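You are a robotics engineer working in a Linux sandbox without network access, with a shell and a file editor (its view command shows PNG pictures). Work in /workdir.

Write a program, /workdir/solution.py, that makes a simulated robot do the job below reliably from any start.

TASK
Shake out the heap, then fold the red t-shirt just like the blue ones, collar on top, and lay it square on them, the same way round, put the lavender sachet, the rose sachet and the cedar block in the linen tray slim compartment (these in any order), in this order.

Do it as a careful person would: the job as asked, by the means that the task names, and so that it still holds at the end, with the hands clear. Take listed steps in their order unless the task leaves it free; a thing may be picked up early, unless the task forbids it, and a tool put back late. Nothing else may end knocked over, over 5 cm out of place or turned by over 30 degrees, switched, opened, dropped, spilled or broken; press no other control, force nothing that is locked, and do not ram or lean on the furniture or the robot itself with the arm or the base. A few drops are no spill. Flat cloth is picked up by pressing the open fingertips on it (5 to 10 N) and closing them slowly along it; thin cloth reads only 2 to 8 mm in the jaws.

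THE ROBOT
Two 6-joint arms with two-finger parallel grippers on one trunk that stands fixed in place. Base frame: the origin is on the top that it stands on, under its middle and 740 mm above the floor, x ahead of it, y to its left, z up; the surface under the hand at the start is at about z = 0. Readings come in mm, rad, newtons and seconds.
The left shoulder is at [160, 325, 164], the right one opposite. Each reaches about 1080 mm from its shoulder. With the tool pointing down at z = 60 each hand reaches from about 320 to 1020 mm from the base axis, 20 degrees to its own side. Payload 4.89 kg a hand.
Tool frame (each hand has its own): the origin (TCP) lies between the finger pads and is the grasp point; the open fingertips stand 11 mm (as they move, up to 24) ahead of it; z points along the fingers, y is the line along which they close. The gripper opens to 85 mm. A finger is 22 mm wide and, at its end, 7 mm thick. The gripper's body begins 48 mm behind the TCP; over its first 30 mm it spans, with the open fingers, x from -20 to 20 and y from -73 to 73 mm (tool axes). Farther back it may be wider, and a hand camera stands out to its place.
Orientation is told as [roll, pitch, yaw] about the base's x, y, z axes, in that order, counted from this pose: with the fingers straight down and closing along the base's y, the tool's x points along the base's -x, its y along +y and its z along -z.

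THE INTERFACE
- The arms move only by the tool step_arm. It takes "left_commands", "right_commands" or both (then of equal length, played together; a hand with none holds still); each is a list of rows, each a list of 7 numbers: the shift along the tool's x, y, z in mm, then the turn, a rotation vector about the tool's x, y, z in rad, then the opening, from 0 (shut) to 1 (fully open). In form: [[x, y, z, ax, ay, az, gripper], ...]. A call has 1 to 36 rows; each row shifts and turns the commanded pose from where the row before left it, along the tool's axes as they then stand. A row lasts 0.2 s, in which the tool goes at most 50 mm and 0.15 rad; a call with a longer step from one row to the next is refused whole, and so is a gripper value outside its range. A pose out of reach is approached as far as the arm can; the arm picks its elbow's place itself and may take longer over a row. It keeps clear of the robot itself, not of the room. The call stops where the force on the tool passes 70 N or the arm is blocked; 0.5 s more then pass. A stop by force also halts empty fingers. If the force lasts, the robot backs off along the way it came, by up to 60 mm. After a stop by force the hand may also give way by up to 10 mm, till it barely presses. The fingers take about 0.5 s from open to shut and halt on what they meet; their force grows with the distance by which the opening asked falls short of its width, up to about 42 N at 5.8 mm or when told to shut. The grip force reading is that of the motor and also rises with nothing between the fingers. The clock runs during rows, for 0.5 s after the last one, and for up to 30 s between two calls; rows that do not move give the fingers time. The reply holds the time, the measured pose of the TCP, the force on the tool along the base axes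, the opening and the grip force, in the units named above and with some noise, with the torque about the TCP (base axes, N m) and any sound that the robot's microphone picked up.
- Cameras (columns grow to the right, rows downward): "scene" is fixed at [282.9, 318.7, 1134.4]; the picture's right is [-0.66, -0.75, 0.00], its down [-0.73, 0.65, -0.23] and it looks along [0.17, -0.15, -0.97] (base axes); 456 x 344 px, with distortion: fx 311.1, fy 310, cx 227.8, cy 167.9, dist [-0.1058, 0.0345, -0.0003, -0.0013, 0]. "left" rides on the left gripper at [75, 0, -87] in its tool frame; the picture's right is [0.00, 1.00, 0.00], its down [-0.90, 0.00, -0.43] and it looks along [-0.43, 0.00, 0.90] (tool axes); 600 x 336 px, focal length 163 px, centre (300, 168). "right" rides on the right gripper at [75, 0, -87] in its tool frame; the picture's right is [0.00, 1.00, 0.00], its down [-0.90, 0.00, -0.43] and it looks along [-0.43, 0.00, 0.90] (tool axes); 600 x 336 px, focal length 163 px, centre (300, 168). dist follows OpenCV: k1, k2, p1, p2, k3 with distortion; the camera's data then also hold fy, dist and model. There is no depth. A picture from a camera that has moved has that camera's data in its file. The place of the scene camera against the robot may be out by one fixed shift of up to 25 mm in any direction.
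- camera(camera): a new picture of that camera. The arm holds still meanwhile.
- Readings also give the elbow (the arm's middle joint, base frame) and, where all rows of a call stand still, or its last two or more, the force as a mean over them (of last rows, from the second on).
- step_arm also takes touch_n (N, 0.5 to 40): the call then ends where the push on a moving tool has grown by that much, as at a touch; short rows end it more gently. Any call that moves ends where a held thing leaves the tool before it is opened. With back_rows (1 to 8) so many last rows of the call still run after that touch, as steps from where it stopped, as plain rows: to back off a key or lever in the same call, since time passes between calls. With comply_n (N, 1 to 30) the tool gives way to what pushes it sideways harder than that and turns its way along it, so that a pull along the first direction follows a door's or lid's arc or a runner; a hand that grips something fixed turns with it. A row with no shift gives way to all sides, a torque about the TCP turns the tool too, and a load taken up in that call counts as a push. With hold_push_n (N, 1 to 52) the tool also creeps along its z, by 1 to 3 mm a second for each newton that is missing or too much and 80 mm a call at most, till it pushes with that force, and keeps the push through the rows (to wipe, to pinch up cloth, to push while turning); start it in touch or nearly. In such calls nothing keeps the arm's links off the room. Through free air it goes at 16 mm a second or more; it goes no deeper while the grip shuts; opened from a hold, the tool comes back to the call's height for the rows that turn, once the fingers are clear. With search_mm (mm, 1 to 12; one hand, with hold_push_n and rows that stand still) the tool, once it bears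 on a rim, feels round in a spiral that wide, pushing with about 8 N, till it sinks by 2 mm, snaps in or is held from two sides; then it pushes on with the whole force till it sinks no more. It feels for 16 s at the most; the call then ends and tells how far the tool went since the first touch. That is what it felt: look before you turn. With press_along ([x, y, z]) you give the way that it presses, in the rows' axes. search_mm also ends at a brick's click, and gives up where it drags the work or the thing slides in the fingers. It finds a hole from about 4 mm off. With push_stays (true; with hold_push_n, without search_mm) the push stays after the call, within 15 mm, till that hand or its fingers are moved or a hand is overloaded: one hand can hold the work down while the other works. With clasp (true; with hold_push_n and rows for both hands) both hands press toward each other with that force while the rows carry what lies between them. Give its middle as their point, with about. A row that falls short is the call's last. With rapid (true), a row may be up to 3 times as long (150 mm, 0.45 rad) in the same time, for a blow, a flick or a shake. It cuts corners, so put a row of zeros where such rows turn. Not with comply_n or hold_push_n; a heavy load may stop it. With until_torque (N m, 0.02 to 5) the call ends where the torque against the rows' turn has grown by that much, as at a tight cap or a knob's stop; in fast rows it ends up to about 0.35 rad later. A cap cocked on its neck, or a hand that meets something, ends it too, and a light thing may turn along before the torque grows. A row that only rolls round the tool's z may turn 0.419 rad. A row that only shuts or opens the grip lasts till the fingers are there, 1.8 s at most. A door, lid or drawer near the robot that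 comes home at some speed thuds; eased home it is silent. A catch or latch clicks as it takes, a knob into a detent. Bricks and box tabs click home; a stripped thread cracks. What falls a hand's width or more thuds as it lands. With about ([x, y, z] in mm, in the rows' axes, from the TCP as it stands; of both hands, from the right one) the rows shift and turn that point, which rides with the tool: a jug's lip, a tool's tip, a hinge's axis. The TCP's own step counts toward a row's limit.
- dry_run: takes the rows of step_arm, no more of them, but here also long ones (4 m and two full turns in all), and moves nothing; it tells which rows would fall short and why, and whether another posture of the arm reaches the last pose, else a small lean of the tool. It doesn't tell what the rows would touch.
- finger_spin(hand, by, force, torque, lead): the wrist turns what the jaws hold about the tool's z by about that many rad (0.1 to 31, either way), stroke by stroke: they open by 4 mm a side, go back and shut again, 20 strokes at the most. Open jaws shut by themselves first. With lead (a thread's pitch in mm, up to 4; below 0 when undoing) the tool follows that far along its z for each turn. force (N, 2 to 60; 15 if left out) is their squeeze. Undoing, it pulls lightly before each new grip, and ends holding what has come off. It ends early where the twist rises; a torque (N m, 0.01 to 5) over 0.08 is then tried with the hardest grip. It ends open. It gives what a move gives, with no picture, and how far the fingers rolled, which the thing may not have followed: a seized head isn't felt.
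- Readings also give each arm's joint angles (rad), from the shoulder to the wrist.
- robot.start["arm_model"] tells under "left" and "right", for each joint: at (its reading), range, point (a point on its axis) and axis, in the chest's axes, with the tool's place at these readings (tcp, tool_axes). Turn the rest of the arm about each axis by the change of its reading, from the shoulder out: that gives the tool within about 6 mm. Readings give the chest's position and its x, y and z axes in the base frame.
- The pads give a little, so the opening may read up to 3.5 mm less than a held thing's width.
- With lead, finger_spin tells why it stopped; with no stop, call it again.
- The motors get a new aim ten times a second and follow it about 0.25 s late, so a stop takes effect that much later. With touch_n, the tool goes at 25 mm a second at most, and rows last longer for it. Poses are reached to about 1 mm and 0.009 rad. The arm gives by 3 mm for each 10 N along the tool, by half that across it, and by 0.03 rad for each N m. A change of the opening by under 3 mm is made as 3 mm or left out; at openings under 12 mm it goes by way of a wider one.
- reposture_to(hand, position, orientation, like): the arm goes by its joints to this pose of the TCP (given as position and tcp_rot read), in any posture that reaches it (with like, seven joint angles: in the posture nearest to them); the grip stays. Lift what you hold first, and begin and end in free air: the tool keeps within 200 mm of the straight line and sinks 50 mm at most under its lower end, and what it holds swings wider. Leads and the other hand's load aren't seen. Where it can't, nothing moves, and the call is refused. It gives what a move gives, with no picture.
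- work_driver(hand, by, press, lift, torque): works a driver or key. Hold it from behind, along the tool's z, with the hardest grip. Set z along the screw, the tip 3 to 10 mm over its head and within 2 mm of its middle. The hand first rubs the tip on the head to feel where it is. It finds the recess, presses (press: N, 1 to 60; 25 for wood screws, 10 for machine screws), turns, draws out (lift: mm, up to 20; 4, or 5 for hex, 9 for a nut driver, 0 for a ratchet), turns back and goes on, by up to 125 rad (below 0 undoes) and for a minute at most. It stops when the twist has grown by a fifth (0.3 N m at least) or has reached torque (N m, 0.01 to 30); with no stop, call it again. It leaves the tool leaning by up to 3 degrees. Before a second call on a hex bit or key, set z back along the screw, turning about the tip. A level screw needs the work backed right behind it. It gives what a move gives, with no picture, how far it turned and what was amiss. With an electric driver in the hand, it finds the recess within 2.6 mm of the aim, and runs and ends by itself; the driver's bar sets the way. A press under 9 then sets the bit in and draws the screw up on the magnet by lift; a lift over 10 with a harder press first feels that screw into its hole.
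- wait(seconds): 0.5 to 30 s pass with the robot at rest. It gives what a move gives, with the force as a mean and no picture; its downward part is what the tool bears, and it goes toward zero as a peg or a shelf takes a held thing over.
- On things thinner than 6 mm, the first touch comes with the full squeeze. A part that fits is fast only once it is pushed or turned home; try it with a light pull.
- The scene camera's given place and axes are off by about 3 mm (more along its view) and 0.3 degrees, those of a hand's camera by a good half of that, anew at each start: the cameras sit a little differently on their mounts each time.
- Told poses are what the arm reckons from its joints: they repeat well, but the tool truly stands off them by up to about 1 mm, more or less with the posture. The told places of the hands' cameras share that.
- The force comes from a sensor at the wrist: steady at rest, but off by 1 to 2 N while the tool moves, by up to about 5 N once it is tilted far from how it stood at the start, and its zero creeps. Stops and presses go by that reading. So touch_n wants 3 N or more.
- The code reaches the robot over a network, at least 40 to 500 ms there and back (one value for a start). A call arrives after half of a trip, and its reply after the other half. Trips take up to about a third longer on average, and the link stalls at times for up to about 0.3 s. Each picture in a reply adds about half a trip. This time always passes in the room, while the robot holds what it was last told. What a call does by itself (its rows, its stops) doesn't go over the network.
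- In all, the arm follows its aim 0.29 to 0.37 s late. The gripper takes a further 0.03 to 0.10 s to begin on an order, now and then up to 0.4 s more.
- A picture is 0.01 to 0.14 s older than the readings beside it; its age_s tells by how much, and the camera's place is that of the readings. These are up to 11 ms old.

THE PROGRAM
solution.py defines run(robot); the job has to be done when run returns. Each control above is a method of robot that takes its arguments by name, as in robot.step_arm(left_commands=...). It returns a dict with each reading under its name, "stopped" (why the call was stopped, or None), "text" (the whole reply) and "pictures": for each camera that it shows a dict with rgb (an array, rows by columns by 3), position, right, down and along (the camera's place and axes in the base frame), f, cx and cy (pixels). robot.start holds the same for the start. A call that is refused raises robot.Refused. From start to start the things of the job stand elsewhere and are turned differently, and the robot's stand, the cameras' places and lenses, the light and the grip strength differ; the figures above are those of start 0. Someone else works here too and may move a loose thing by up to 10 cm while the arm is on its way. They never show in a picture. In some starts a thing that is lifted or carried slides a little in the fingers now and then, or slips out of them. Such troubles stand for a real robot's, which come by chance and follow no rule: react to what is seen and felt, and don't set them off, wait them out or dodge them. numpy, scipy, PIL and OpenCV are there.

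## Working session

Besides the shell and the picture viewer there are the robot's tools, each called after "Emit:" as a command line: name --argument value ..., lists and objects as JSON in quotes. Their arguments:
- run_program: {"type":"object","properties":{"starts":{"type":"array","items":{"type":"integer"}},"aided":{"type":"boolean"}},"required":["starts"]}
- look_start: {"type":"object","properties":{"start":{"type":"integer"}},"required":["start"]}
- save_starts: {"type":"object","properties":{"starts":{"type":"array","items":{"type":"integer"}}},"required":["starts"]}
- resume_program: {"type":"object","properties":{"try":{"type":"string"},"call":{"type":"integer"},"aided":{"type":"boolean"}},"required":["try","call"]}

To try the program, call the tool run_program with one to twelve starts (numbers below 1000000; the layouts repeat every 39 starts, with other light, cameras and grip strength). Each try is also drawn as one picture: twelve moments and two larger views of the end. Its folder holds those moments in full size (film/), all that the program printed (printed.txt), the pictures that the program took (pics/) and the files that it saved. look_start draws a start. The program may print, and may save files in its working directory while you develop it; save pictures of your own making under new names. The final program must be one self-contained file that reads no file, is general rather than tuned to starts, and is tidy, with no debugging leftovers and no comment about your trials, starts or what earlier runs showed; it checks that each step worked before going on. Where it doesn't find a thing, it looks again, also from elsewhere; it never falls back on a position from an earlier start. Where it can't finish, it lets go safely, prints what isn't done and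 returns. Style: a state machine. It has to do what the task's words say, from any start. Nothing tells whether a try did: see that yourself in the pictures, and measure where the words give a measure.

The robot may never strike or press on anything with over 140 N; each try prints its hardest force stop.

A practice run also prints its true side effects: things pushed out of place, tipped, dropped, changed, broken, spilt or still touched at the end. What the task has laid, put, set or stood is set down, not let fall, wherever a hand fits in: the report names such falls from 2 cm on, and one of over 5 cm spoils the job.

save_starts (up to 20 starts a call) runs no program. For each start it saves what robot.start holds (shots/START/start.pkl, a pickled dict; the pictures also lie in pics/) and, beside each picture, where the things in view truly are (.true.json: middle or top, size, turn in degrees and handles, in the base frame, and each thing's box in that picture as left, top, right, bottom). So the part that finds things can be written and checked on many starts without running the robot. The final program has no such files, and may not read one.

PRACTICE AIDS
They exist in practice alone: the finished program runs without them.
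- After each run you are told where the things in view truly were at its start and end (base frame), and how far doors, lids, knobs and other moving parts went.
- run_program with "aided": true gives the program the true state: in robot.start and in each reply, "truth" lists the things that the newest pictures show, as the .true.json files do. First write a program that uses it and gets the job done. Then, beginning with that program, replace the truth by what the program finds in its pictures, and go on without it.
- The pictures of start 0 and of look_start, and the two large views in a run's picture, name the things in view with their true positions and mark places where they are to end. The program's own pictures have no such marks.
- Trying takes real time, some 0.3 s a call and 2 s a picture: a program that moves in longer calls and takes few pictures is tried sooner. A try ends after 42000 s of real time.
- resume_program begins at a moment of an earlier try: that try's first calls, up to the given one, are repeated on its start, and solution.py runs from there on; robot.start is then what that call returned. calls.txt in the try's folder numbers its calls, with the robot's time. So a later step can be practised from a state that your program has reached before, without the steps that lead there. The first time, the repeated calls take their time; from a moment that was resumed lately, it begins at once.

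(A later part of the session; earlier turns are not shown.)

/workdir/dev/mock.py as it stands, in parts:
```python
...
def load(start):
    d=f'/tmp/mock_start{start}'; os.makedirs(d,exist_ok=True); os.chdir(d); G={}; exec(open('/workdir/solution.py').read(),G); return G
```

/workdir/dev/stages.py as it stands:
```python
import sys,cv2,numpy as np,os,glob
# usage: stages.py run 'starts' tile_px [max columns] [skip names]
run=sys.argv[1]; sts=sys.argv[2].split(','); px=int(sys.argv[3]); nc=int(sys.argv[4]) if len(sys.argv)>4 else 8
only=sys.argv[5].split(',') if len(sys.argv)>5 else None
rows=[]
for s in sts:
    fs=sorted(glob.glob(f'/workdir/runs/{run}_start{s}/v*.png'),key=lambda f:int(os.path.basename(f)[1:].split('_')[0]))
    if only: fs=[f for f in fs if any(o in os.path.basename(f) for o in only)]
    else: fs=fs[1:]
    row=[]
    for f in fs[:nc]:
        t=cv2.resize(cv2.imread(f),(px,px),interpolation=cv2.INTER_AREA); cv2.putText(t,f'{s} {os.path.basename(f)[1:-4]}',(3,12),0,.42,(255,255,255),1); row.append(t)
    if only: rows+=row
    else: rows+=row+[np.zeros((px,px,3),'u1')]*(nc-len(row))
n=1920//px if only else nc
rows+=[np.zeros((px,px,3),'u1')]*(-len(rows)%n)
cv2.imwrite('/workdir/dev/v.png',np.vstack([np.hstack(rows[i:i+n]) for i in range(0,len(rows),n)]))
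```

View /workdir/dev/v.png

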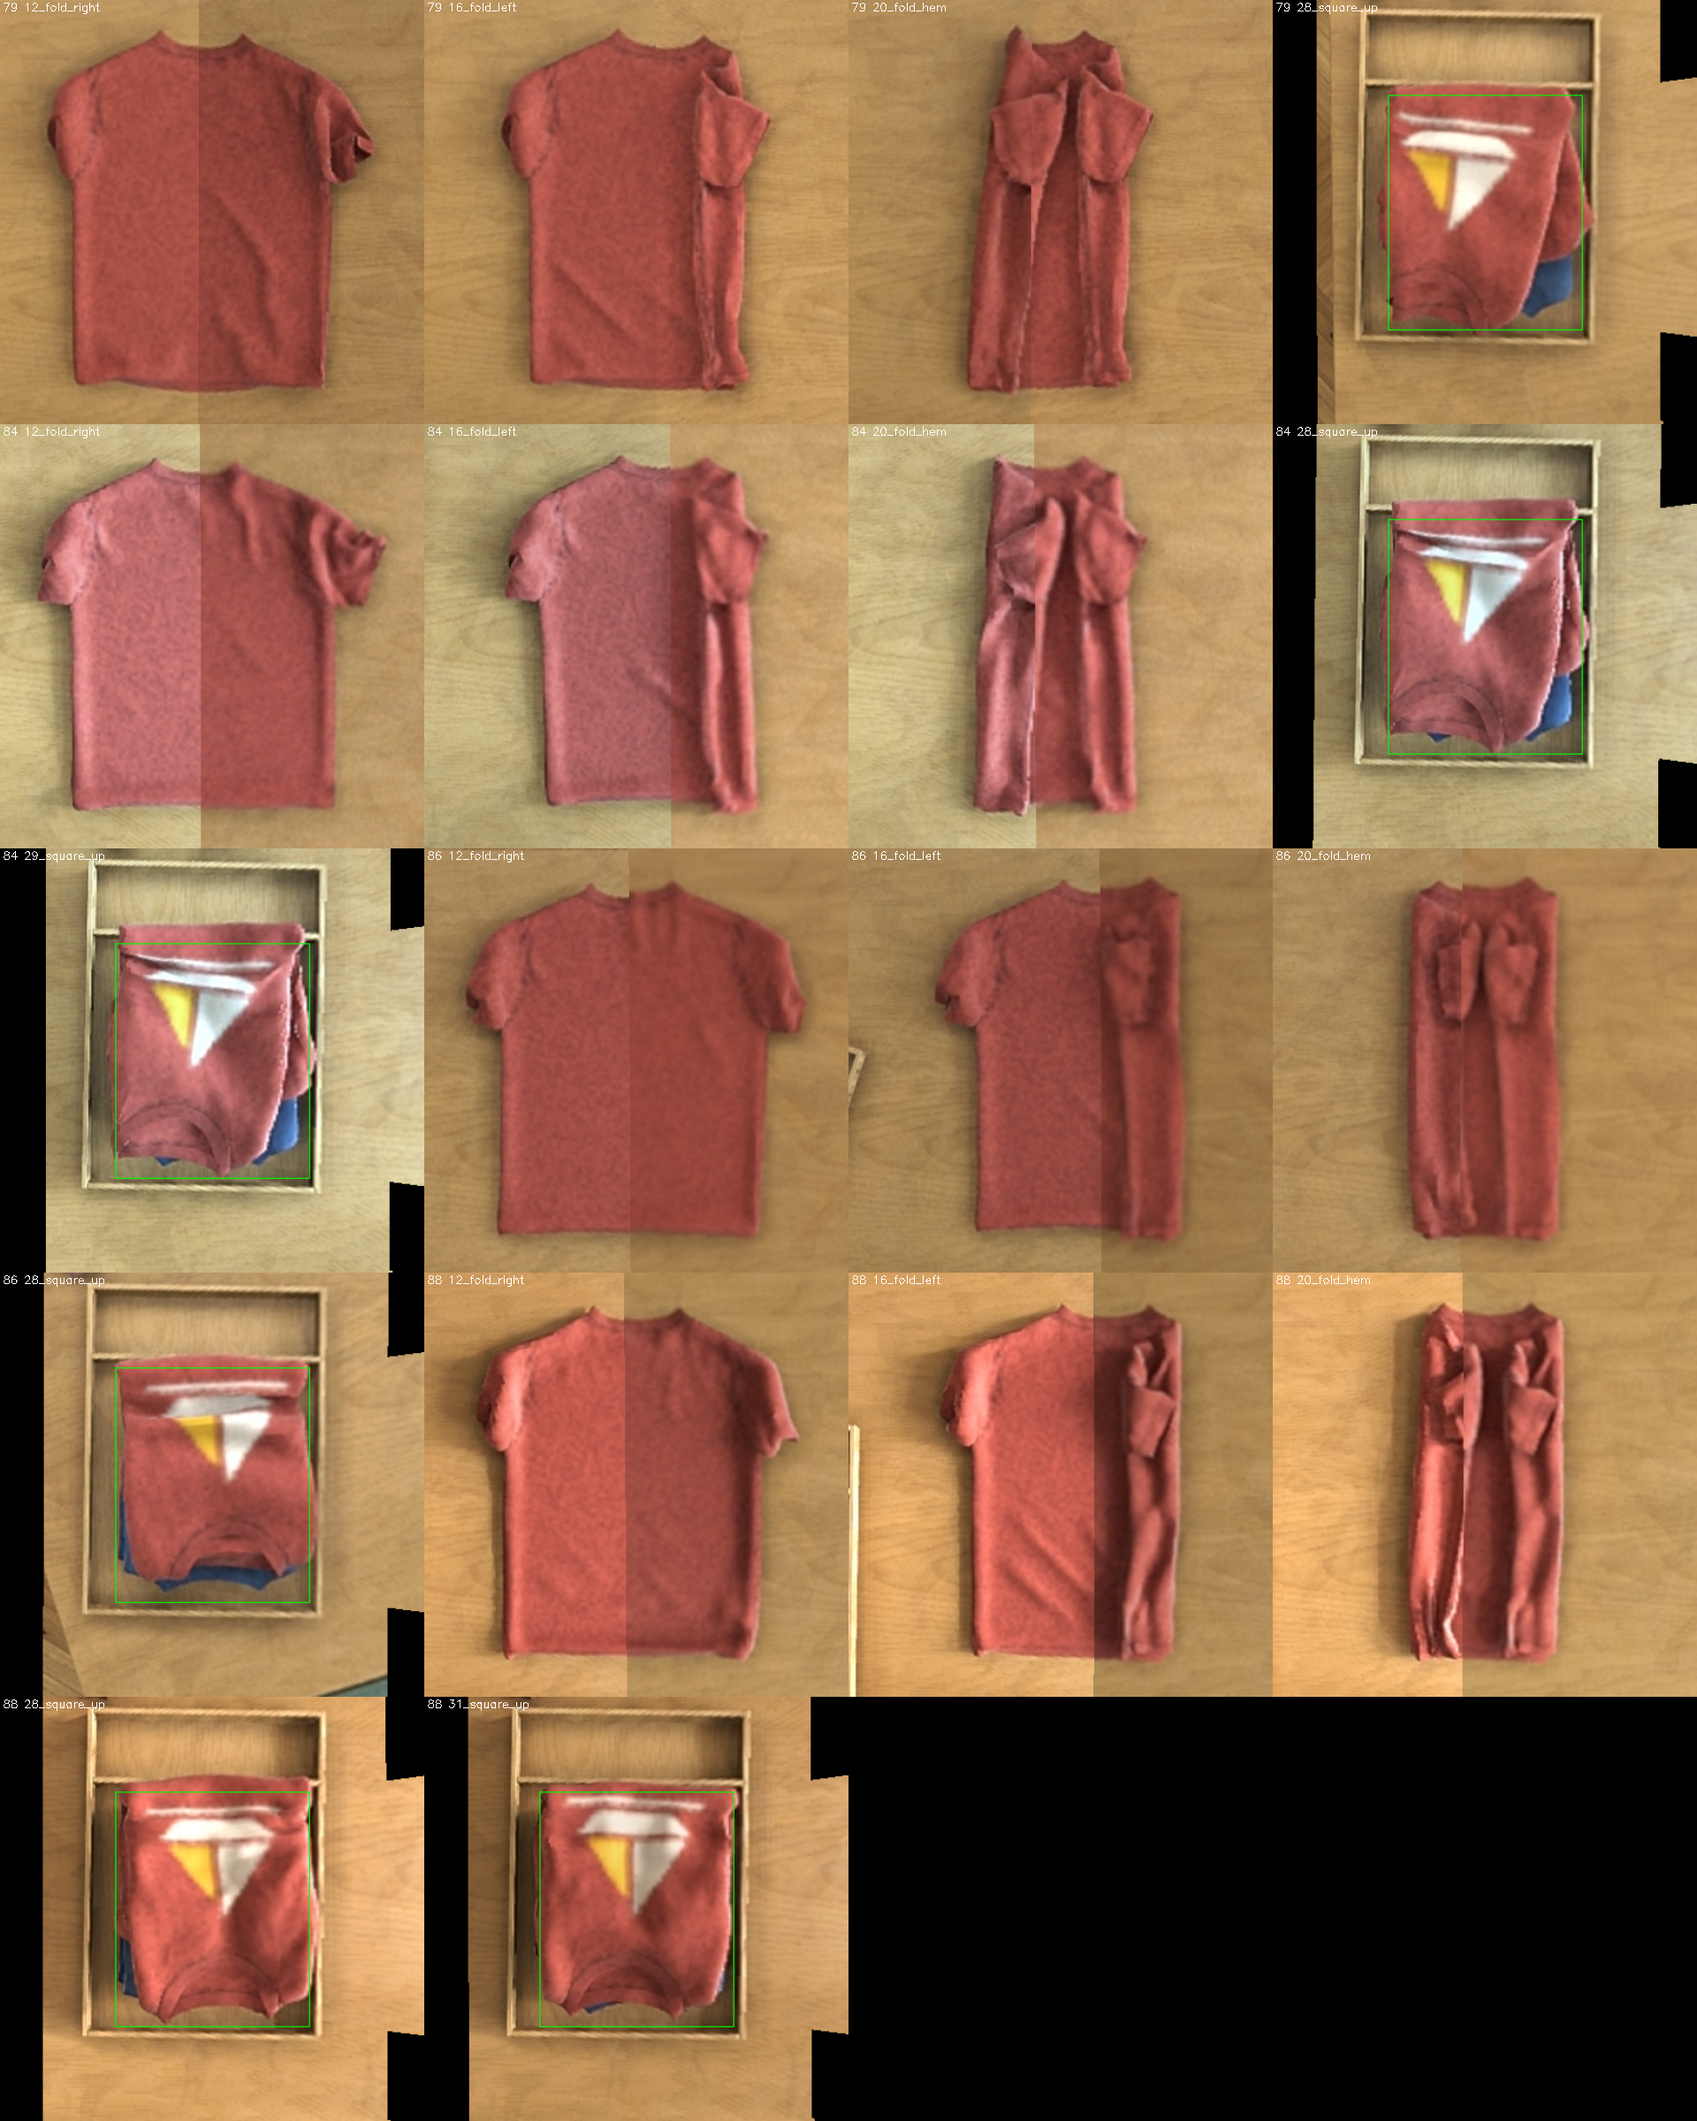

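```bash
cd /workdir; python3 - <<'E'
import pickle,glob,numpy as np
for s in (78,79,80,81,82,84,86,87,88,89):
    f=sorted(glob.glob(f'runs/011_start{s}/p*square_up_left.pkl'))[-1]
    T=pickle.load(open(f,'rb'))['truth']
    for t in T:
        if t['name']=='red t-shirt' or (t['name']=='folded blue t-shirt' and s==78) or (t['name']=='folded blue t-shirt' and t['centre'][2]>30):
            d={k:v for k,v in t.items() if k not in('box','name')}
            print(s,t['name'][:6],d if s==78 else {k:d[k] for k in d if k in('centre','size','yaw','top_z','neck','lies_open')})
E
```

```text
78 red t- {'centre': [459.0, 350.0, 61.0], 'corners': [[321.0, 396.0, 53.0], [371.0, 235.0, 56.0], [577.0, 289.0, 61.0], [527.0, 464.0, 64.0]], 'top_z': 82.0, 'own_corners': [[400.0, 272.0, 58.0], [389.0, 356.0, 58.0], [394.0, 399.0, 69.0], [433.0, 281.0, 58.0]], 'lies_open': 0.29, 'neck': [345.0, 320.0, 49.0]}
78 folded {'centre': [438.0, 343.0, 37.0], 'size': [189.0, 229.0, 21.0], 'yaw': 106.0, 'tilt': 0, 'foot_top_z': [27.0, 48.0]}
78 folded {'centre': [435.0, 346.0, 16.0], 'size': [189.0, 229.0, 21.0], 'yaw': 104.0, 'tilt': 0, 'foot_top_z': [4.0, 28.0]}
79 red t- {'centre': [512.0, 321.0, 62.0], 'top_z': 84.0, 'lies_open': 0.28, 'neck': [384.0, 365.0, 49.0]}
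79 folded {'centre': [487.0, 310.0, 37.0], 'size': [189.0, 229.0, 21.0], 'yaw': 89.0}
80 red t- {'centre': [516.0, 335.0, 60.0], 'top_z': 84.0, 'lies_open': 0.3, 'neck': [397.0, 313.0, 49.0]}
80 folded {'centre': [491.0, 329.0, 37.0], 'size': [189.0, 229.0, 21.0], 'yaw': 99.0}
81 red t- {'centre': [442.0, 553.0, 60.0], 'top_z': 88.0, 'lies_open': 0.3, 'neck': [327.0, 577.0, 49.0]}
81 folded {'centre': [417.0, 556.0, 37.0], 'size': [189.0, 229.0, 21.0], 'yaw': 86.0}
82 red t- {'centre': [551.0, 394.0, 61.0], 'top_z': 84.0, 'lies_open': 0.26, 'neck': [457.0, 418.0, 63.0]}
82 folded {'centre': [540.0, 394.0, 37.0], 'size': [189.0, 229.0, 21.0], 'yaw': 82.0}
84 red t- {'centre': [632.0, 316.0, 60.0], 'top_z': 84.0, 'lies_open': 0.3, 'neck': [500.0, 357.0, 49.0]}
84 folded {'centre': [596.0, 313.0, 37.0], 'size': [189.0, 229.0, 21.0], 'yaw': 88.0}
86 red t- {'centre': [419.0, 260.0, 62.0], 'top_z': 83.0, 'lies_open': 0.26, 'neck': [311.0, 284.0, 49.0]}
86 folded {'centre': [390.0, 272.0, 37.0], 'size': [189.0, 229.0, 21.0], 'yaw': 73.0}
87 red t- {'centre': [489.0, 327.0, 61.0], 'top_z': 84.0, 'lies_open': 0.27, 'neck': [387.0, 324.0, 60.0]}
87 folded {'centre': [472.0, 321.0, 37.0], 'size': [189.0, 229.0, 21.0], 'yaw': 92.0}
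88 red t- {'centre': [424.0, 234.0, 62.0], 'top_z': 87.0, 'lies_open': 0.28, 'neck': [307.0, 244.0, 51.0]}
88 folded {'centre': [400.0, 232.0, 37.0], 'size': [189.0, 229.0, 21.0], 'yaw': 90.0}
89 red t- {'centre': [456.0, 311.0, 61.0], 'top_z': 83.0, 'lies_open': 0.28, 'neck': [336.0, 330.0, 49.0]}
89 folded {'centre': [432.0, 308.0, 37.0], 'size': [189.0, 229.0, 21.0], 'yaw': 84.0}
```

```bash
cd /workdir; cat runs/011_start86/log.txt | cut -c1-190 | head -150
```

```text
{'heap': 'B', 'half': 'hem', 'st': 45, 'hs': 40, 'hc': 24}
== survey
  t2.1 R6 n6  l[480,299,439] F[0,0,0] w85.2 g0.0 r[410,-100,439] F[0,0,0] w85.2 g0.0  
       oc[[411,-79,1],[338,-83,1],[288,23,1],[382,-159,1]] n[249,-51,5] 0.21 z111.0
   pic 1 left 
   pic 2 right 
== shake_out
  t5.9 R19 n12  l[341,31,321] F[0,0,1] w85.2 g0.0 r[340,-189,320] F[0,1,0] w85.2 g0.1  
       oc[[411,-79,1],[338,-83,1],[288,23,1],[382,-159,1]] n[249,-51,5] 0.21 z111.0
   pic 3 left 
   pic 4 right 
  t10.5 R34 n16  l[294,11,100] F[0,0,1] w34.4 g0.1 r[384,-158,100] F[0,0,0] w33.5 g0.0  
       oc[[411,-79,1],[338,-83,1],[288,23,1],[382,-159,1]] n[249,-51,5] 0.21 z111.0
   pic 5 left 
   differs 0.04 seen 1.00
   pic 6 right 
   differs 0.03 seen 1.00
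  t12.3 R62 n3  l[294,12,10] F[0,0,1] w34.4 g0.1 r[385,-159,9] F[0,0,1] w33.5 g0.1  
       oc[[411,-79,1],[338,-83,1],[289,22,1],[382,-159,1]] n[249,-51,5] 0.21 z101.0
  t16.3 R269 n7 hold_push_n l[294,12,3] F[0,0,6] w4.0 g20.0 r[385,-158,6] F[-1,2,8] w3.2 g29.3  
       oc[[411,-80,1],[338,-83,1],[294,12,1],[384,-164,0]] n[248,-52,5] 0.2 z99.0
  t19.6 R412 n12  l[362,-103,472] F[0,0,1] w4.0 g19.5 r[357,-293,474] F[0,0,0] w2.8 g28.7  
       oc[[373,-318,216],[343,-155,219],[361,-102,470],[358,-304,462]] n[331,-193,290] 0.16 z484.0
  t24.8 R600 n5 touch_n l[361,0,475] F[1,-2,0] w4.0 g19.8 r[358,-398,475] F[0,2,1] w2.8 g28.1 NOTOK stopped in row 4 (left hand): the force on the tool changed by as much as was asked; the c
       oc[[385,-368,215],[370,-75,211],[361,1,473],[365,-406,457]] n[362,-202,366] 0.16 z496.0
  t26.6 R663 n5 rapid l[320,-6,475] F[0,-1,0] w4.0 g20.0 r[321,-389,477] F[-1,1,0] w2.8 g28.2  
       oc[[362,-369,215],[333,-78,201],[320,-5,473],[329,-400,458]] n[297,-203,355] 0.18 z492.0
  t30.6 R803 n16  l[759,-8,9] F[0,-1,1] w4.0 g19.3 r[759,-391,8] F[-2,2,4] w2.8 g28.3  
       oc[[541,-361,3],[521,-69,2],[759,-7,6],[746,-425,8]] n[650,-199,6] 0.59 z34.0
  t32.6 R857 n6  l[804,-7,88] F[0,0,0] w38.0 g0.1 r[803,-392,87] F[0,1,0] w38.0 g0.1  
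       oc[[541,-363,3],[521,-69,2],[753,-1,2],[747,-434,2]] n[650,-200,6] 0.62 z39.0
== spread
  t35.8 R865 n12  l[570,-88,341] F[0,0,0] w84.8 g0.0 r[570,-307,339] F[0,0,0] w85.2 g0.0  
       oc[[541,-363,3],[521,-69,2],[753,-1,2],[747,-434,2]] n[650,-200,6] 0.62 z39.0
   pic 7 left 
   pic 8 right 
  t38.3 R874 n6  l[535,-94,100] F[0,0,1] w33.5 g0.1 r[553,-357,100] F[0,0,0] w34.4 g0.0  
       oc[[541,-363,3],[521,-69,2],[753,-1,2],[747,-434,2]] n[650,-200,6] 0.62 z39.0
   pic 9 left 
   differs 0.03 seen 1.00
   pic 10 right 
   differs 0.02 seen 1.00
  t40.1 R888 n3  l[535,-92,9] F[0,0,1] w33.5 g0.0 r[552,-357,9] F[0,0,0] w34.4 g0.0  
       oc[[538,-365,2],[521,-69,2],[753,-1,2],[747,-434,2]] n[650,-200,6] 0.62 z39.0
  t47.9 R1137 n7 hold_push_n l[535,-93,2] F[0,0,7] w2.8 g24.9 r[553,-357,3] F[2,1,8] w3.6 g29.1  
       oc[[553,-364,1],[531,-69,3],[741,1,2],[734,-435,2]] n[641,-198,6] 0.59 z39.0
  t51.2 R1238 n12  l[360,-66,472] F[0,0,0] w2.4 g24.1 r[361,-330,474] F[0,0,-1] w3.6 g30.0  
       oc[[361,-337,473],[357,-41,473],[327,-29,142],[349,-358,136]] n[323,-192,82] 0.14 z488.0
  t53.0 R1279 n1 touch_n l[360,-50,476] F[0,-4,0] w2.4 g24.1 r[361,-345,476] F[0,3,0] w3.6 g30.1 NOTOK stopped in row 1 (left hand): the force on the tool changed by as much as was asked; th
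       oc[[360,-352,475],[358,-26,476],[352,-23,148],[360,-366,139]] n[348,-193,86] 0.14 z490.0
  t54.8 R1321 n5 rapid l[320,-59,476] F[0,-1,0] w2.4 g23.8 r[320,-338,476] F[1,0,0] w3.6 g30.0  
       oc[[320,-346,475],[318,-34,477],[295,-29,143],[295,-366,141]] n[351,-200,81] 0.18 z490.0
  t61.1 R1484 n27  l[360,-59,9] F[0,-1,1] w2.4 g24.3 r[358,-338,9] F[1,0,0] w3.6 g29.8  
       oc[[358,-345,6],[353,-36,11],[640,-29,1],[648,-365,1]] n[757,-202,6] 0.9 z32.0
  t63.1 R1534 n6  l[314,-59,89] F[0,0,1] w38.4 g0.1 r[313,-338,88] F[0,0,0] w37.6 g0.0  
       oc[[346,-340,2],[340,-41,7],[640,-29,1],[648,-365,1]] n[757,-202,6] 0.93 z32.0
== fold_right
  t65.5 R1540 n8  l[571,-88,339] F[0,0,0] w85.2 g0.0 r[572,-308,338] F[0,0,0] w85.2 g0.0  
       oc[[346,-340,2],[340,-41,7],[640,-29,1],[648,-365,1]] n[757,-202,6] 0.93 z32.0
   pic 11 left 
   pic 12 right 
   flat_shirt True ang -0.2 o[344,-200] tips[[422,51],[426,-51]] sides[[-158,162],[-158,160],[-162,158],[-165,159],[-209,201],[-191,181],[-155,151]] len 432
  t70.6 R1556 n18  l[381,-345,100] F[0,0,1] w34.0 g0.0 r[702,-376,101] F[0,0,0] w33.5 g0.1  
       oc[[346,-340,2],[340,-41,7],[640,-29,1],[648,-365,1]] n[757,-202,6] 0.93 z32.0
   pic 13 left 
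   differs 0.02 seen 1.00
   pic 14 right 
   differs 0.01 seen 1.00
  t72.4 R1571 n3  l[382,-346,10] F[0,0,1] w34.0 g0.0 r[701,-375,9] F[0,0,1] w33.5 g0.0  
       oc[[346,-340,2],[340,-41,7],[640,-29,1],[648,-365,1]] n[757,-202,6] 0.93 z32.0
  t80.0 R1958 n7 hold_push_n l[382,-347,2] F[0,1,6] w3.2 g20.8 r[702,-374,3] F[1,0,7] w2.8 g27.4  
       oc[[338,-351,3],[338,-53,8],[638,-30,1],[646,-367,1]] n[756,-210,3] 0.92 z30.0
  t82.4 R2100 n8  l[382,-264,11] F[0,0,2] w3.2 g20.6 r[702,-238,11] F[0,0,2] w2.8 g27.2  
       oc[[333,-266,20],[338,-53,8],[638,-30,1],[672,-263,9]] n[756,-210,3] 0.72 z37.0
  t84.3 R2177 n6  l[382,-218,91] F[0,0,1] w38.4 g0.0 r[703,-193,91] F[0,0,0] w38.0 g0.0  
       oc[[334,-245,17],[338,-53,8],[638,-30,1],[684,-255,18]] n[756,-211,3] 0.72 z33.0
== fold_left
  t88.1 R2189 n15  l[541,-95,340] F[0,0,0] w84.8 g0.1 r[542,-313,341] F[0,0,0] w85.2 g0.0  
       oc[[334,-245,17],[338,-53,8],[638,-30,1],[684,-255,18]] n[756,-211,3] 0.72 z33.0
   pic 15 left 
   pic 16 right 
   half_folded True ang 1.4 o[345,-305] tips[[424,31],[0,0]] sides[[3,255],[2,253],[-2,251],[2,248],[0,296],[-1,275],[-2,246]] len 442
  t93.3 R2203 n19  l[376,-65,101] F[0,0,0] w34.0 g0.1 r[694,-38,100] F[0,-1,1] w34.4 g0.0  
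       oc[[334,-245,17],[338,-53,8],[638,-30,1],[684,-255,18]] n[756,-211,3] 0.72 z33.0
   pic 17 left 
   differs 0.04 seen 1.00
   pic 18 right 
   differs 0.02 seen 1.00
  t95.1 R2220 n3  l[377,-64,9] F[0,0,1] w34.0 g0.1 r[694,-38,9] F[0,0,1] w34.4 g0.2  
       oc[[334,-245,17],[338,-53,8],[638,-30,1],[684,-255,18]] n[756,-211,3] 0.72 z33.0
  t98.7 R2331 n7 hold_push_n l[377,-65,2] F[0,-1,8] w2.4 g29.7 r[695,-39,3] F[1,0,7] w4.0 g19.0  
       oc[[331,-232,15],[356,-50,15],[641,-24,1],[683,-243,18]] n[754,-198,2] 0.7 z32.0
  t100.9 R2400 n7  l[379,-157,11] F[1,0,1] w2.4 g29.4 r[698,-167,10] F[-1,0,1] w4.0 g18.8  
       oc[[331,-233,15],[357,-142,24],[657,-138,15],[683,-243,18]] n[755,-199,3] 0.51 z34.0
  t102.9 R2452 n6  l[380,-201,91] F[0,0,0] w38.4 g0.0 r[699,-212,90] F[0,0,0] w38.0 g0.1  
       oc[[331,-233,15],[346,-184,21],[664,-152,22],[676,-254,14]] n[755,-201,3] 0.51 z33.0
== fold_hem
  t106.9 R2464 n16  l[538,-63,340] F[0,0,1] w84.8 g0.0 r[537,-282,339] F[0,0,0] w85.2 g0.1  
       oc[[331,-233,15],[346,-184,21],[664,-152,22],[676,-254,14]] n[755,-201,3] 0.51 z33.0
   pic 19 left 
   pic 20 right 
   folded_strip True ang 0.4 o[329,-201] tips[[430,44],[435,-56]] sides[[-89,85],[-90,86],[-92,92],[-89,91],[-89,89],[-90,86],[-92,86]] len 440
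  t109.6 R2473 n7  l[341,-132,106] F[0,0,1] w34.0 g0.1 r[336,-269,106] F[0,0,1] w34.0 g0.1  
       oc[[331,-233,15],[346,-184,21],[664,-152,22],[676,-254,14]] n[755,-201,3] 0.51 z33.0
   pic 21 left 
   differs 0.04 seen 1.00
   pic 22 right 
   differs 0.02 seen 1.00
  t111.4 R2488 n3  l[341,-133,14] F[0,0,1] w34.0 g0.1 r[338,-269,14] F[0,0,0] w34.0 g0.1  
       oc[[331,-233,15],[346,-185,21],[664,-152,22],[676,-254,14]] n[755,-201,3] 0.51 z33.0
  t119.4 R2755 n7 hold_push_n l[342,-134,3] F[1,-1,5] w2.4 g27.9 r[338,-269,4] F[1,0,5] w3.2 g29.5  
       oc[[322,-238,17],[338,-186,20],[655,-153,22],[667,-254,14]] n[746,-201,4] 0.5 z33.0
  t122.8 R2881 n13  l[700,-130,25] F[0,0,1] w2.4 g27.3 r[706,-266,24] F[0,0,1] w3.2 g29.5  
       oc[[694,-233,36],[715,-156,9],[656,-154,16],[667,-254,8]] n[746,-201,4] 0.25 z41.0
  t124.8 R2943 n6  l[745,-129,104] F[0,0,0] w38.4 g0.0 r[751,-265,103] F[0,0,-1] w38.0 g0.1  
       oc[[745,-225,5],[716,-159,9],[656,-154,16],[667,-254,9]] n[746,-201,4] 0.26 z38.0
== stack
  t128.3 R2954 n13  l[378,232,288] F[0,0,0] w85.2 g0.1 r[500,-250,290] F[0,1,0] w85.2 g0.0  
       oc[[745,-225,5],[716,-159,9],[656,-154,16],[667,-254,9]] n[746,-201,4] 0.26 z38.0
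   pic 23 left 
  t131.4 R2964 n10  l[620,-89,241] F[0,0,0] w85.2 g0.1 r[620,-309,240] F[0,0,0] w85.2 g0.0  
       oc[[745,-225,5],[716,-159,9],[656,-154,16],[667,-254,9]] n[746,-201,4] 0.26 z38.0
   pic 24 left 
   pic 25 right 
   folded_packet True ang 179.8 o[644,-200] tips[[108,27],[110,-47]] sides[[-83,89],[-91,91],[-89,91],[-93,91],[-93,91]] len 220
  t133.5 R2972 n4  l[556,-135,112] F[0,0,0] w48.0 g0.1 r[561,-264,111] F[0,0,1] w48.8 g0.0  
       oc[[745,-225,5],[716,-159,9],[656,-154,16],[667,-254,9]] n[746,-201,4] 0.26 z38.0
   pic 26 left 
   differs 0.02 seen 1.00
   pic 27 right 
   differs 0.02 seen 1.00
  t135.3 R2991 n3  l[556,-135,21] F[0,0,1] w48.0 g0.1 r[562,-264,22] F[0,0,1] w48.8 g0.1  
       oc[[745,-225,5],[716,-158,9],[656,-154,16],[667,-254,9]] n[746,-201,4] 0.25 z38.0
  t140.0 R3286 n7 hold_push_n l[557,-135,7] F[1,-1,10] w8.4 g13.6 r[563,-263,8] F[1,1,10] w8.8 g29.7  
       oc[[729,-229,5],[706,-159,10],[647,-153,16],[656,-256,11]] n[737,-203,2] 0.24 z38.0
  t142.2 R3431 n7  l[698,-135,276] F[0,-1,0] w8.0 g12.5 r[705,-264,278] F[0,0,0] w8.0 g27.3  
       oc[[719,-249,105],[711,-166,118],[708,-159,178],[710,-263,173]] n[695,-218,86] 0.08 z303.0
  t146.0 R3656 n15  l[305,368,279] F[0,-1,0] w8.0 g12.4 r[267,246,279] F[0,0,-1] w8.0 g26.9  
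       oc[[286,253,105],[306,342,118],[307,346,178],[272,244,173]] n[273,293,86] 0.08 z303.0
  t149.2 R3818 n12  l[497,310,62] F[-1,-1,3] w8.4 g12.9 r[457,185,63] F[-2,3,7] w8.4 g28.1  
       oc[[317,241,52],[365,330,59],[408,316,66],[363,214,69]] n[311,283,49] 0.23 z87.0
  t151.2 R3933 n6  l[520,303,141] F[0,0,0] w38.4 g0.0 r[481,177,140] F[0,0,0] w38.4 g0.0  
       oc[[317,242,52],[364,331,57],[407,316,66],[361,215,69]] n[311,284,49] 0.26 z83.0
== square_up
  t154.0 R3944 n10  l[378,236,310] F[0,0,0] w85.2 g0.1 r[500,-250,290] F[0,0,0] w85.2 g0.1  
       oc[[317,242,52],[364,331,57],[407,316,66],[361,215,69]] n[311,284,49] 0.26 z83.0
   pic 28 left 
   folded_packet True ang 346.8 o[405,263] tips[[110,52],[106,-25]] sides[[-84,87],[-90,91],[-93,92],[-86,87],[-96,88]] len 219
   overhang [-15,15,9,1] size 219 186 pile 219 182 turn 4.4
== stow
```

```bash
cd /workdir; ls runs/011_start88/film runs/011_start88/pics | head -30; python3 - <<'E'
from PIL import Image
import glob
for s in (88,):
    for f in sorted(glob.glob(f'runs/011_start{s}/film/*'))[-3:]: print(f,Image.open(f).size)
print(Image.open('runs/011_start88/film.png').size)
E
```

```text
runs/011_start88/film:
00_0s.png
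01_12s.png
02_40s.png
03_57s.png
04_80s.png
05_102s.png
06_125s.png
07_143s.png
08_174s.png
09_195s.png
10_232s.png
11_257s.png

runs/011_start88/pics:
000_left.json
000_left.png
000_right.json
000_right.png
000_scene.json
000_scene.png
002_left.json
002_left.png
003_right.json
003_right.png
006_left.json
006_left.png
007_right.json
007_right.png
009_left.json
runs/011_start88/film/09_195s.png (640, 400)
runs/011_start88/film/10_232s.png (640, 400)
runs/011_start88/film/11_257s.png (640, 400)
(1280, 1000)
```

View /workdir/runs/011_start89/film.png

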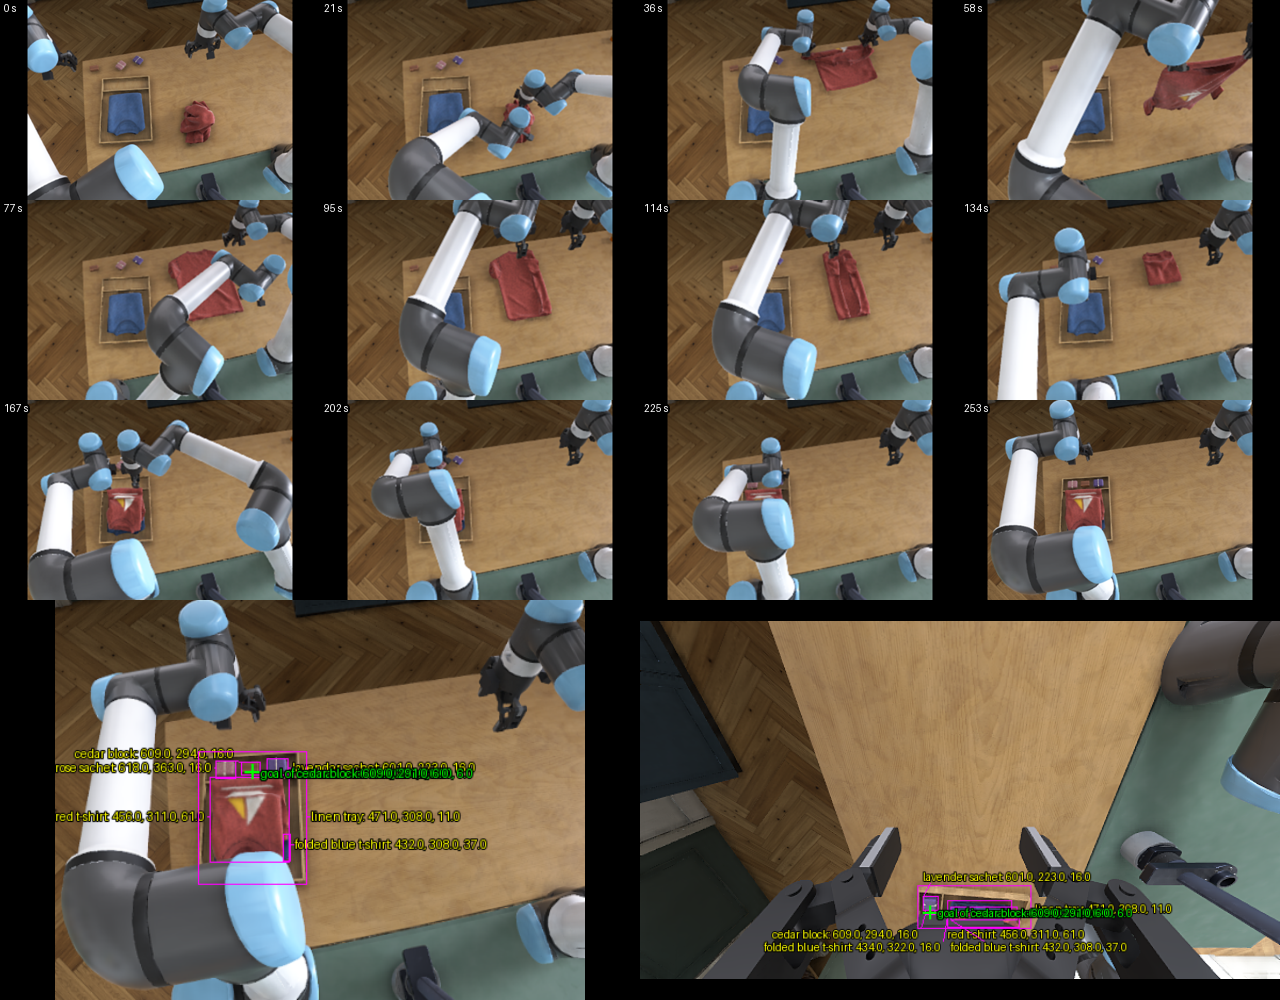

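```bash
cd /workdir; grep -v "^       oc" runs/011_start83/log.txt | cut -c1-230 | sed -n 8,45p; echo; echo ==== 86; sed -n '/== stow/,$p' runs/011_start86/log.txt | grep -v "^       \|pic" | cut -c1-150 | head -40; grep -l "has been moved" runs/011_*/log.txt; grep -h "left the\|leaves\|slip" runs/0*/log.txt | cut -c1-220 | head
```

```text
   pic 3 left 
   pic 4 right 
  t10.3 R33 n16  l[371,194,100] F[0,0,1] w34.1 g0.1 r[464,28,100] F[0,0,0] w34.4 g0.1  
   pic 5 left 
   differs 0.05 seen 1.00
   pic 6 right 
   differs 0.02 seen 1.00
  t12.2 R64 n3  l[371,194,9] F[0,0,0] w34.1 g0.1 r[465,26,9] F[0,0,1] w34.4 g0.1  
  t19.9 R461 n7 hold_push_n l[372,194,3] F[0,-1,8] w4.3 g20.9 r[465,27,6] F[-1,2,7] w7.1 g4.5  
  t23.5 R759 n13  l[362,-47,472] F[0,0,-1] w4.0 g20.7 r[360,-236,473] F[0,0,-1] w6.5 g2.4  
  t29.0 R1159 n5 touch_n l[362,64,475] F[-1,-1,-1] w4.0 g20.6 r[360,-345,475] F[0,0,1] w0.0 g15.1 NOTOK stopped in row 3 (right hand): the held thing left the tool; the commanded pose is now the measured one
  t30.8 R1242 n5 rapid l[320,57,476] F[0,1,-1] w4.0 g20.7 r[321,-337,476] F[0,0,0] w0.0 g15.0  
!! setback the shirt slipped out of the fingers
  t33.4 R1409 n9  l[319,58,111] F[0,0,0] w4.0 g20.6  
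  t37.9 R1945 n3 touch_n l[321,56,28] F[0,0,3] w4.0 g21.0 NOTOK stopped in row 3 (left hand): the force on the tool changed by as much as was asked; the commanded pose now lies on the row's line
  t39.3 R2082 n1  l[320,57,30] F[0,0,2] w38.1 g0.1 r[320,-337,477] F[0,0,0] w38.1 g0.1  
  t40.7 R2169 n3  l[320,56,129] F[0,0,0] w38.1 g0.1 r[320,-337,477] F[0,0,0] w38.1 g0.0  
== shake_out
  t43.9 R2208 n12  l[410,214,321] F[0,0,0] w85.2 g0.0 r[410,-5,321] F[-1,0,0] w84.9 g0.1  
   pic 7 left 
   pic 8 right 
  t48.6 R2225 n22  l[287,110,159] F[0,1,0] w45.6 g0.0 r[357,48,156] F[0,-1,0] w45.6 g0.0 NOTOK left hand out of reach, approached as far as the arm can: row 17 (row 17: joint 6 at its end (1 is at the shoulder); short by 6.0 
!! setback the hands did not get above the shirt
  t50.5 R2230 n2  l[287,113,112] F[-1,0,0] w34.4 g0.0 r[355,44,108] F[0,0,0] w34.4 g0.0  stops so far: 1, the hardest at 86 N
  t55.2 R2364 n3 touch_n l[287,110,23] F[0,1,2] w34.4 g0.2 r[357,49,21] F[0,0,3] w34.7 g0.3 NOTOK stops so far: 1, the hardest at 86 N stopped in row 3 (right hand): the force on the tool changed by as much as was asked; the com
  t56.4 R2427 n1  l[287,111,24] F[0,2,2] w43.1 g0.0 r[357,49,22] F[1,0,3] w43.7 g0.1  stops so far: 1, the hardest at 86 N
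  t57.8 R2482 n3  l[287,110,130] F[0,0,-1] w43.7 g0.0 r[356,48,130] F[0,0,0] w43.7 g0.0  stops so far: 1, the hardest at 86 N
  t59.0 R2522 n1  l[287,110,132] F[0,0,-1] w52.7 g0.0 r[356,48,132] F[0,0,0] w52.7 g0.0  stops so far: 1, the hardest at 86 N
  t60.0 R2525 n1  l[287,110,132] F[0,0,-1] w52.7 g0.1 r[356,48,132] F[0,0,0] w52.7 g0.1  stops so far: 1, the hardest at 86 N
end

==== 86
== stow
  t157.5 R3957 n12  l[554,223,241] F[0,0,0] w85.2 g0.0  
  t159.6 R3964 n4  l[682,177,229] F[0,0,0] w85.2 g0.0  
  t161.9 R3973 n6  l[707,187,71] F[0,0,1] w85.2 g0.0  
  t163.2 R3978 n1  l[707,187,35] F[0,0,1] w72.4 g0.2  
  t165.1 R3983 n1 touch_n l[708,186,9] F[0,0,0] w72.4 g0.0  
  t166.1 R3987 n1  l[708,186,4] F[0,-1,2] w54.0 g29.3  
  t168.2 R3997 n7  l[536,152,38] F[0,0,0] w54.0 g29.6  
  t170.4 R4008 n1 touch_n l[537,152,10] F[1,0,1] w54.0 g29.6 NOTOK stopped in row 1 (left hand): the force on the tool changed by as much as was asked
  t171.6 R4013 n1  l[537,152,12] F[0,0,0] w62.0 g0.0  
  t172.8 R4018 n2  l[537,152,62] F[0,0,0] w62.0 g0.0  
== stow
  t174.6 R4023 n5  l[560,219,241] F[0,0,0] w85.2 g0.1  
  t176.5 R4030 n3  l[682,178,229] F[0,0,1] w85.2 g0.0  
  t179.4 R4040 n9  l[688,330,70] F[0,0,1] w85.2 g0.0  
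  t180.8 R4045 n1  l[688,334,35] F[0,0,0] w72.4 g0.1  
  t182.6 R4054 n1 touch_n l[689,334,15] F[0,0,1] w72.4 g0.1 NOTOK stopped in row 1 (left hand): the force on the tool changed by as much as was asked;
!! setback a finger came down on something
  t183.8 R4079 n1  l[689,334,18] F[0,0,0] w81.2 g0.0 r[500,-250,290] F[0,1,0] w85.2 g0.1  
  t185.2 R4083 n3  l[689,334,131] F[0,0,0] w81.2 g0.1 r[500,-250,290] F[0,1,0] w85.2 g0.1  
== stow
  t187.8 R4090 n9  l[559,217,239] F[0,1,0] w84.4 g0.1  
  t190.5 R4099 n3  l[681,177,230] F[0,0,0] w84.4 g0.0  
  t194.3 R4112 n9  l[689,330,70] F[0,0,0] w84.4 g0.1  
  t196.2 R4119 n1  l[688,333,34] F[0,0,1] w72.4 g0.1  
  t198.2 R4129 n1 touch_n l[689,334,13] F[1,0,0] w72.0 g0.0 NOTOK stopped in row 1 (left hand): the force on the tool changed by as much as was asked;
!! setback a finger came down on something
  t199.4 R4164 n1  l[689,333,16] F[1,0,1] w81.2 g0.0 r[500,-250,290] F[0,0,0] w85.2 g0.0  
  t200.8 R4170 n3  l[689,335,129] F[1,0,0] w81.2 g0.1 r[500,-250,290] F[0,1,0] w85.2 g0.0  
== stow
  t203.4 R4180 n9  l[558,219,240] F[1,0,0] w84.0 g0.0  
  t206.1 R4191 n3  l[678,177,230] F[0,0,0] w84.0 g0.1  
  t209.9 R4204 n9  l[689,330,70] F[0,0,0] w84.0 g0.0  
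  t211.2 R4210 n1  l[688,333,35] F[0,0,1] w72.0 g0.1  
  t213.1 R4216 n1 touch_n l[688,334,8] F[1,0,0] w72.0 g0.1  
  t214.1 R4221 n1  l[689,333,4] F[0,0,0] w54.0 g29.7  
  t216.8 R4235 n10  l[578,286,38] F[0,0,0] w54.0 g29.4  
  t219.1 R4248 n1 touch_n l[579,285,10] F[0,0,1] w54.0 g30.3 NOTOK stopped in row 1 (left hand): the force on the tool changed by as much as was asked
  t220.2 R4254 n1  l[579,285,12] F[0,0,1] w62.0 g0.1  
  t221.4 R4258 n2  l[579,285,62] F[0,0,0] w62.0 g0.1  
lifted t=14.2 R799 l[304,7,145] F[0,0,-1] w3.6 g17.2 r[379,-152,148] F[-1,0,-1] w0.0 g36.5 stopped in row 3 (right hand): the held thing left the tool; the commanded pose is now the measured one
  t29.0 R1159 n5 touch_n l[362,64,475] F[-1,-1,-1] w4.0 g20.6 r[360,-345,475] F[0,0,1] w0.0 g15.1 NOTOK stopped in row 3 (right hand): the held thing left the tool; the commanded pose is now the measured one
!! setback the shirt slipped out of the fingers
```

```bash
cd /workdir; python3 dev/stages.py 011 83,85,87,88 320 8 shake_out,spread
```

```text
(no output)
```

View /workdir/dev/v.png

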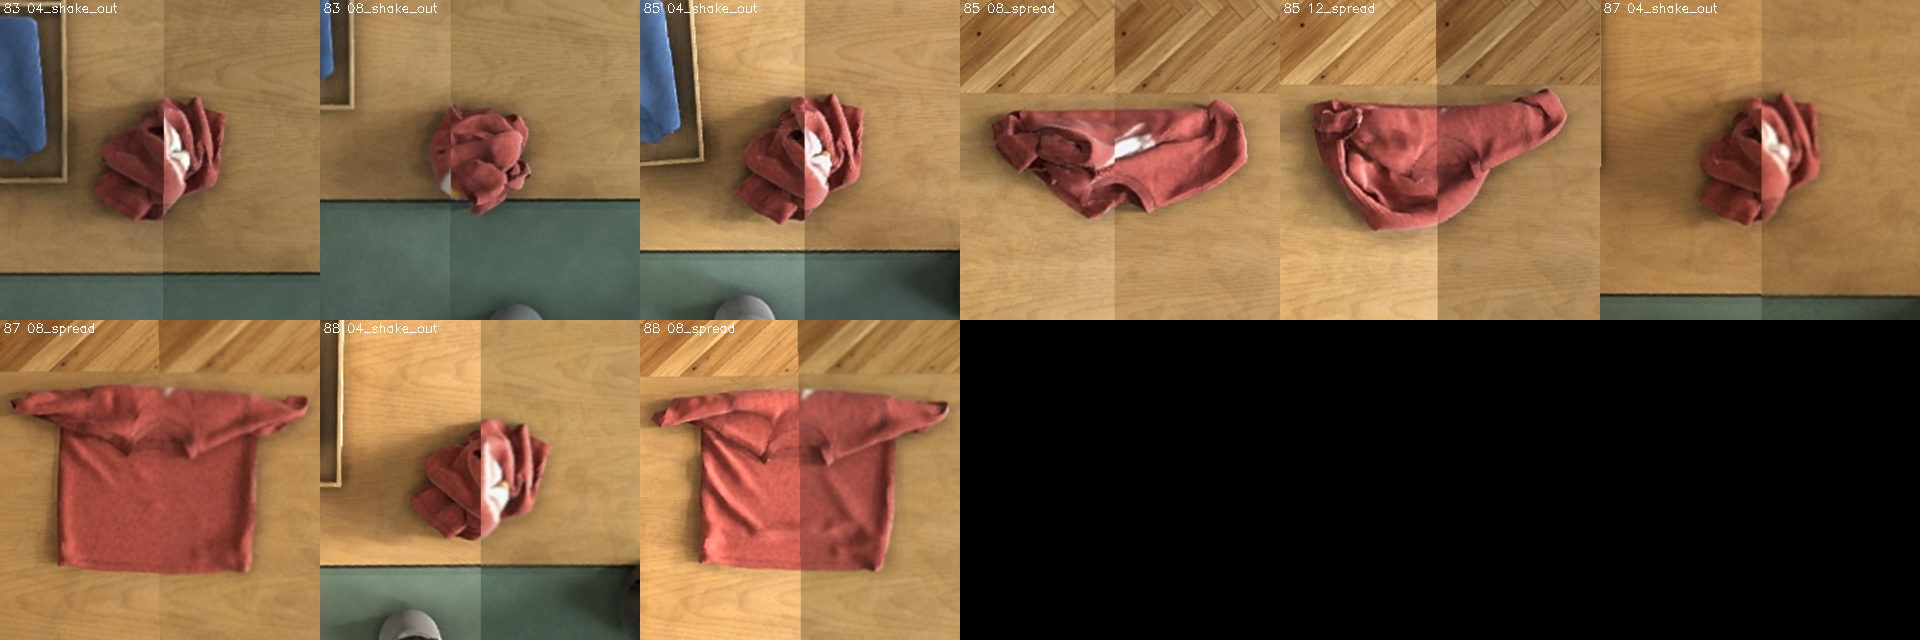

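```bash
cd /workdir; grep -n "pic\|!!" runs/011_start86/log.txt | sed -n '/pic 32/,/pic 40/p' | cut -c1-170; python3 - <<'E'
import pickle,sys,numpy as np,cv2
src=open('dev/src/a_base.py').read()+open('dev/src/b_see.py').read();G={};exec(src,G)
ims=[]
for n in (34,37,40):
    d=pickle.load(open(f'runs/011_start86/p{n}_stow_left.pkl','rb'))
    v=G['PlanView']([d['pic']],G['Frame']((689,334)),(120,120),15,0.5)
    ims.append(v.rgb.clip(0,255).astype('u1').transpose(1,0,2)[::-1,::-1,::-1])
    print([(t['name'],t['centre'],t.get('yaw')) for t in d['truth'] if 'shirt' not in t['name']])
cv2.imwrite('dev/v.png',np.hstack(ims))
E
```

```text
177:   pic 32 left lav[539,152,16]y72t0 ros[691,332,10]y7t0 ced[713,427,10]y114t0
180:   pic 33 left lav[539,152,16]y72t0 ros[691,332,10]y7t0 ced[713,427,10]y114t0
183:   pic 34 left lav[539,152,16]y72t0 ros[691,332,10]y7t0 ced[713,427,10]y114t0
188:!! setback a finger came down on something
196:   pic 35 left lav[539,152,16]y72t0 ros[691,332,10]y7t0 ced[713,427,10]y114t0
199:   pic 36 left lav[539,152,16]y72t0 ros[691,332,10]y7t0 ced[713,427,10]y114t0
202:   pic 37 left lav[539,152,16]y72t0 ros[691,332,10]y7t0 ced[713,427,10]y114t0
207:!! setback a finger came down on something
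215:   pic 38 left lav[537,151,16]y72t0 ros[691,332,10]y7t0 ced[713,427,10]y114t0
218:   pic 39 left lav[537,151,16]y72t0 ros[691,332,10]y7t0 ced[713,427,10]y114t0
221:   pic 40 left lav[537,151,16]y72t0 ros[691,332,10]y7t0 ced[713,427,10]y114t0Traceback (most recent call last):
  File "<stdin>", line 8, in <module>
KeyError: 'centre'
```

View /workdir/dev/v.png

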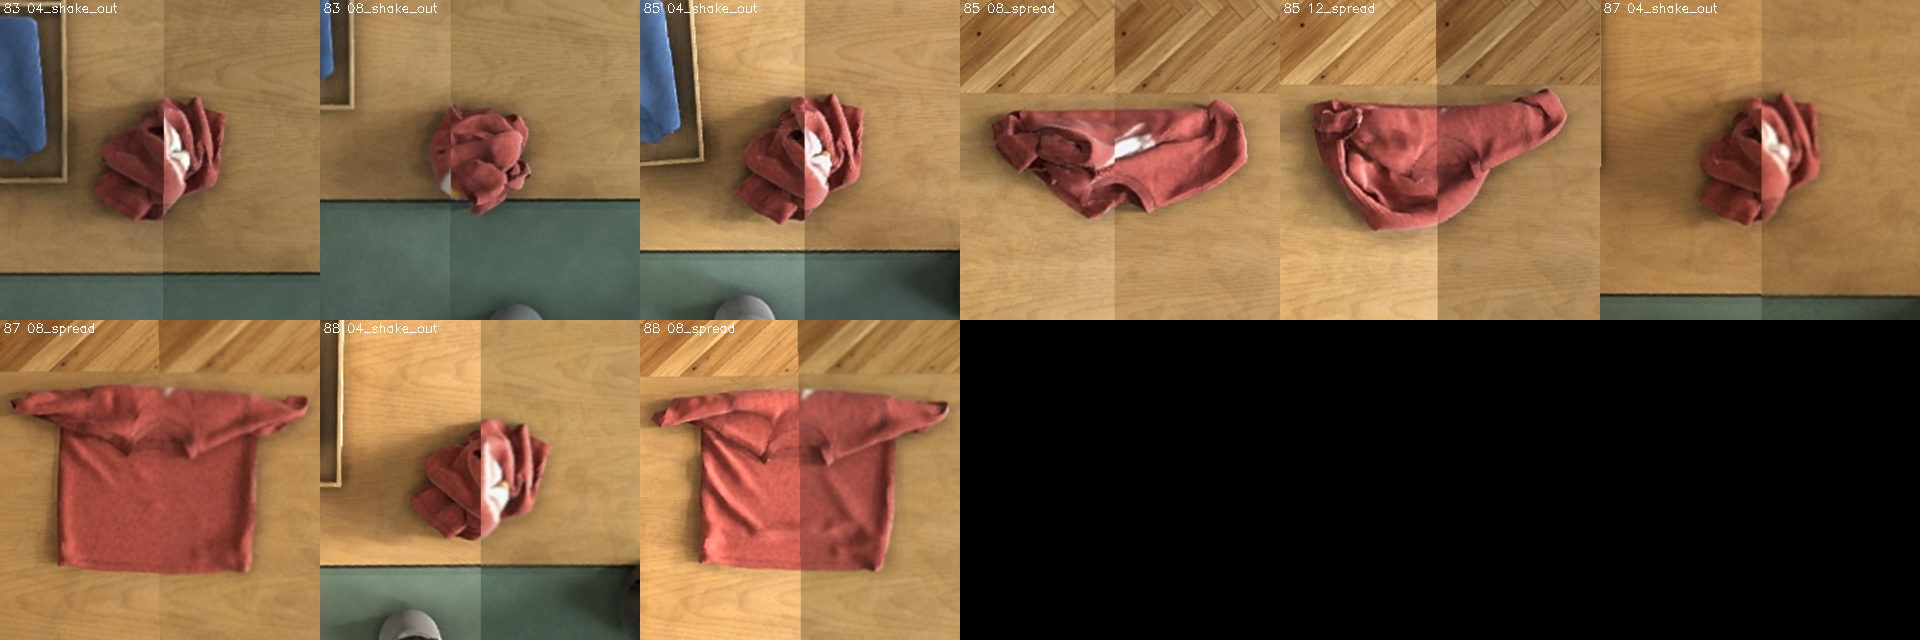

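```bash
cd /workdir; python3 - <<'E'
import pickle,sys,numpy as np,cv2
src=open('dev/src/a_base.py').read()+open('dev/src/b_see.py').read();G={};exec(src,G)
ims=[]
for n in (34,40):
    d=pickle.load(open(f'runs/011_start86/p{n}_stow_left.pkl','rb'))
    v=G['PlanView']([d['pic']],G['Frame']((689,334)),(120,120),20,0.6)
    ims.append(v.rgb.clip(0,255).astype('u1').transpose(1,0,2)[::-1,::-1,::-1])
    print([(t['name'],t.get('centre'),t.get('yaw')) for t in d['truth'] if 'tray' in t['name']])
cv2.imwrite('dev/v.png',np.hstack(ims))
E
```

```text
[('linen tray slim compartment', None, 72.0), ('linen tray', [429.0, 265.0, 11.0], 72.0)]
[('linen tray slim compartment', None, 72.0), ('linen tray', [426.0, 264.0, 11.0], 72.0)]
```

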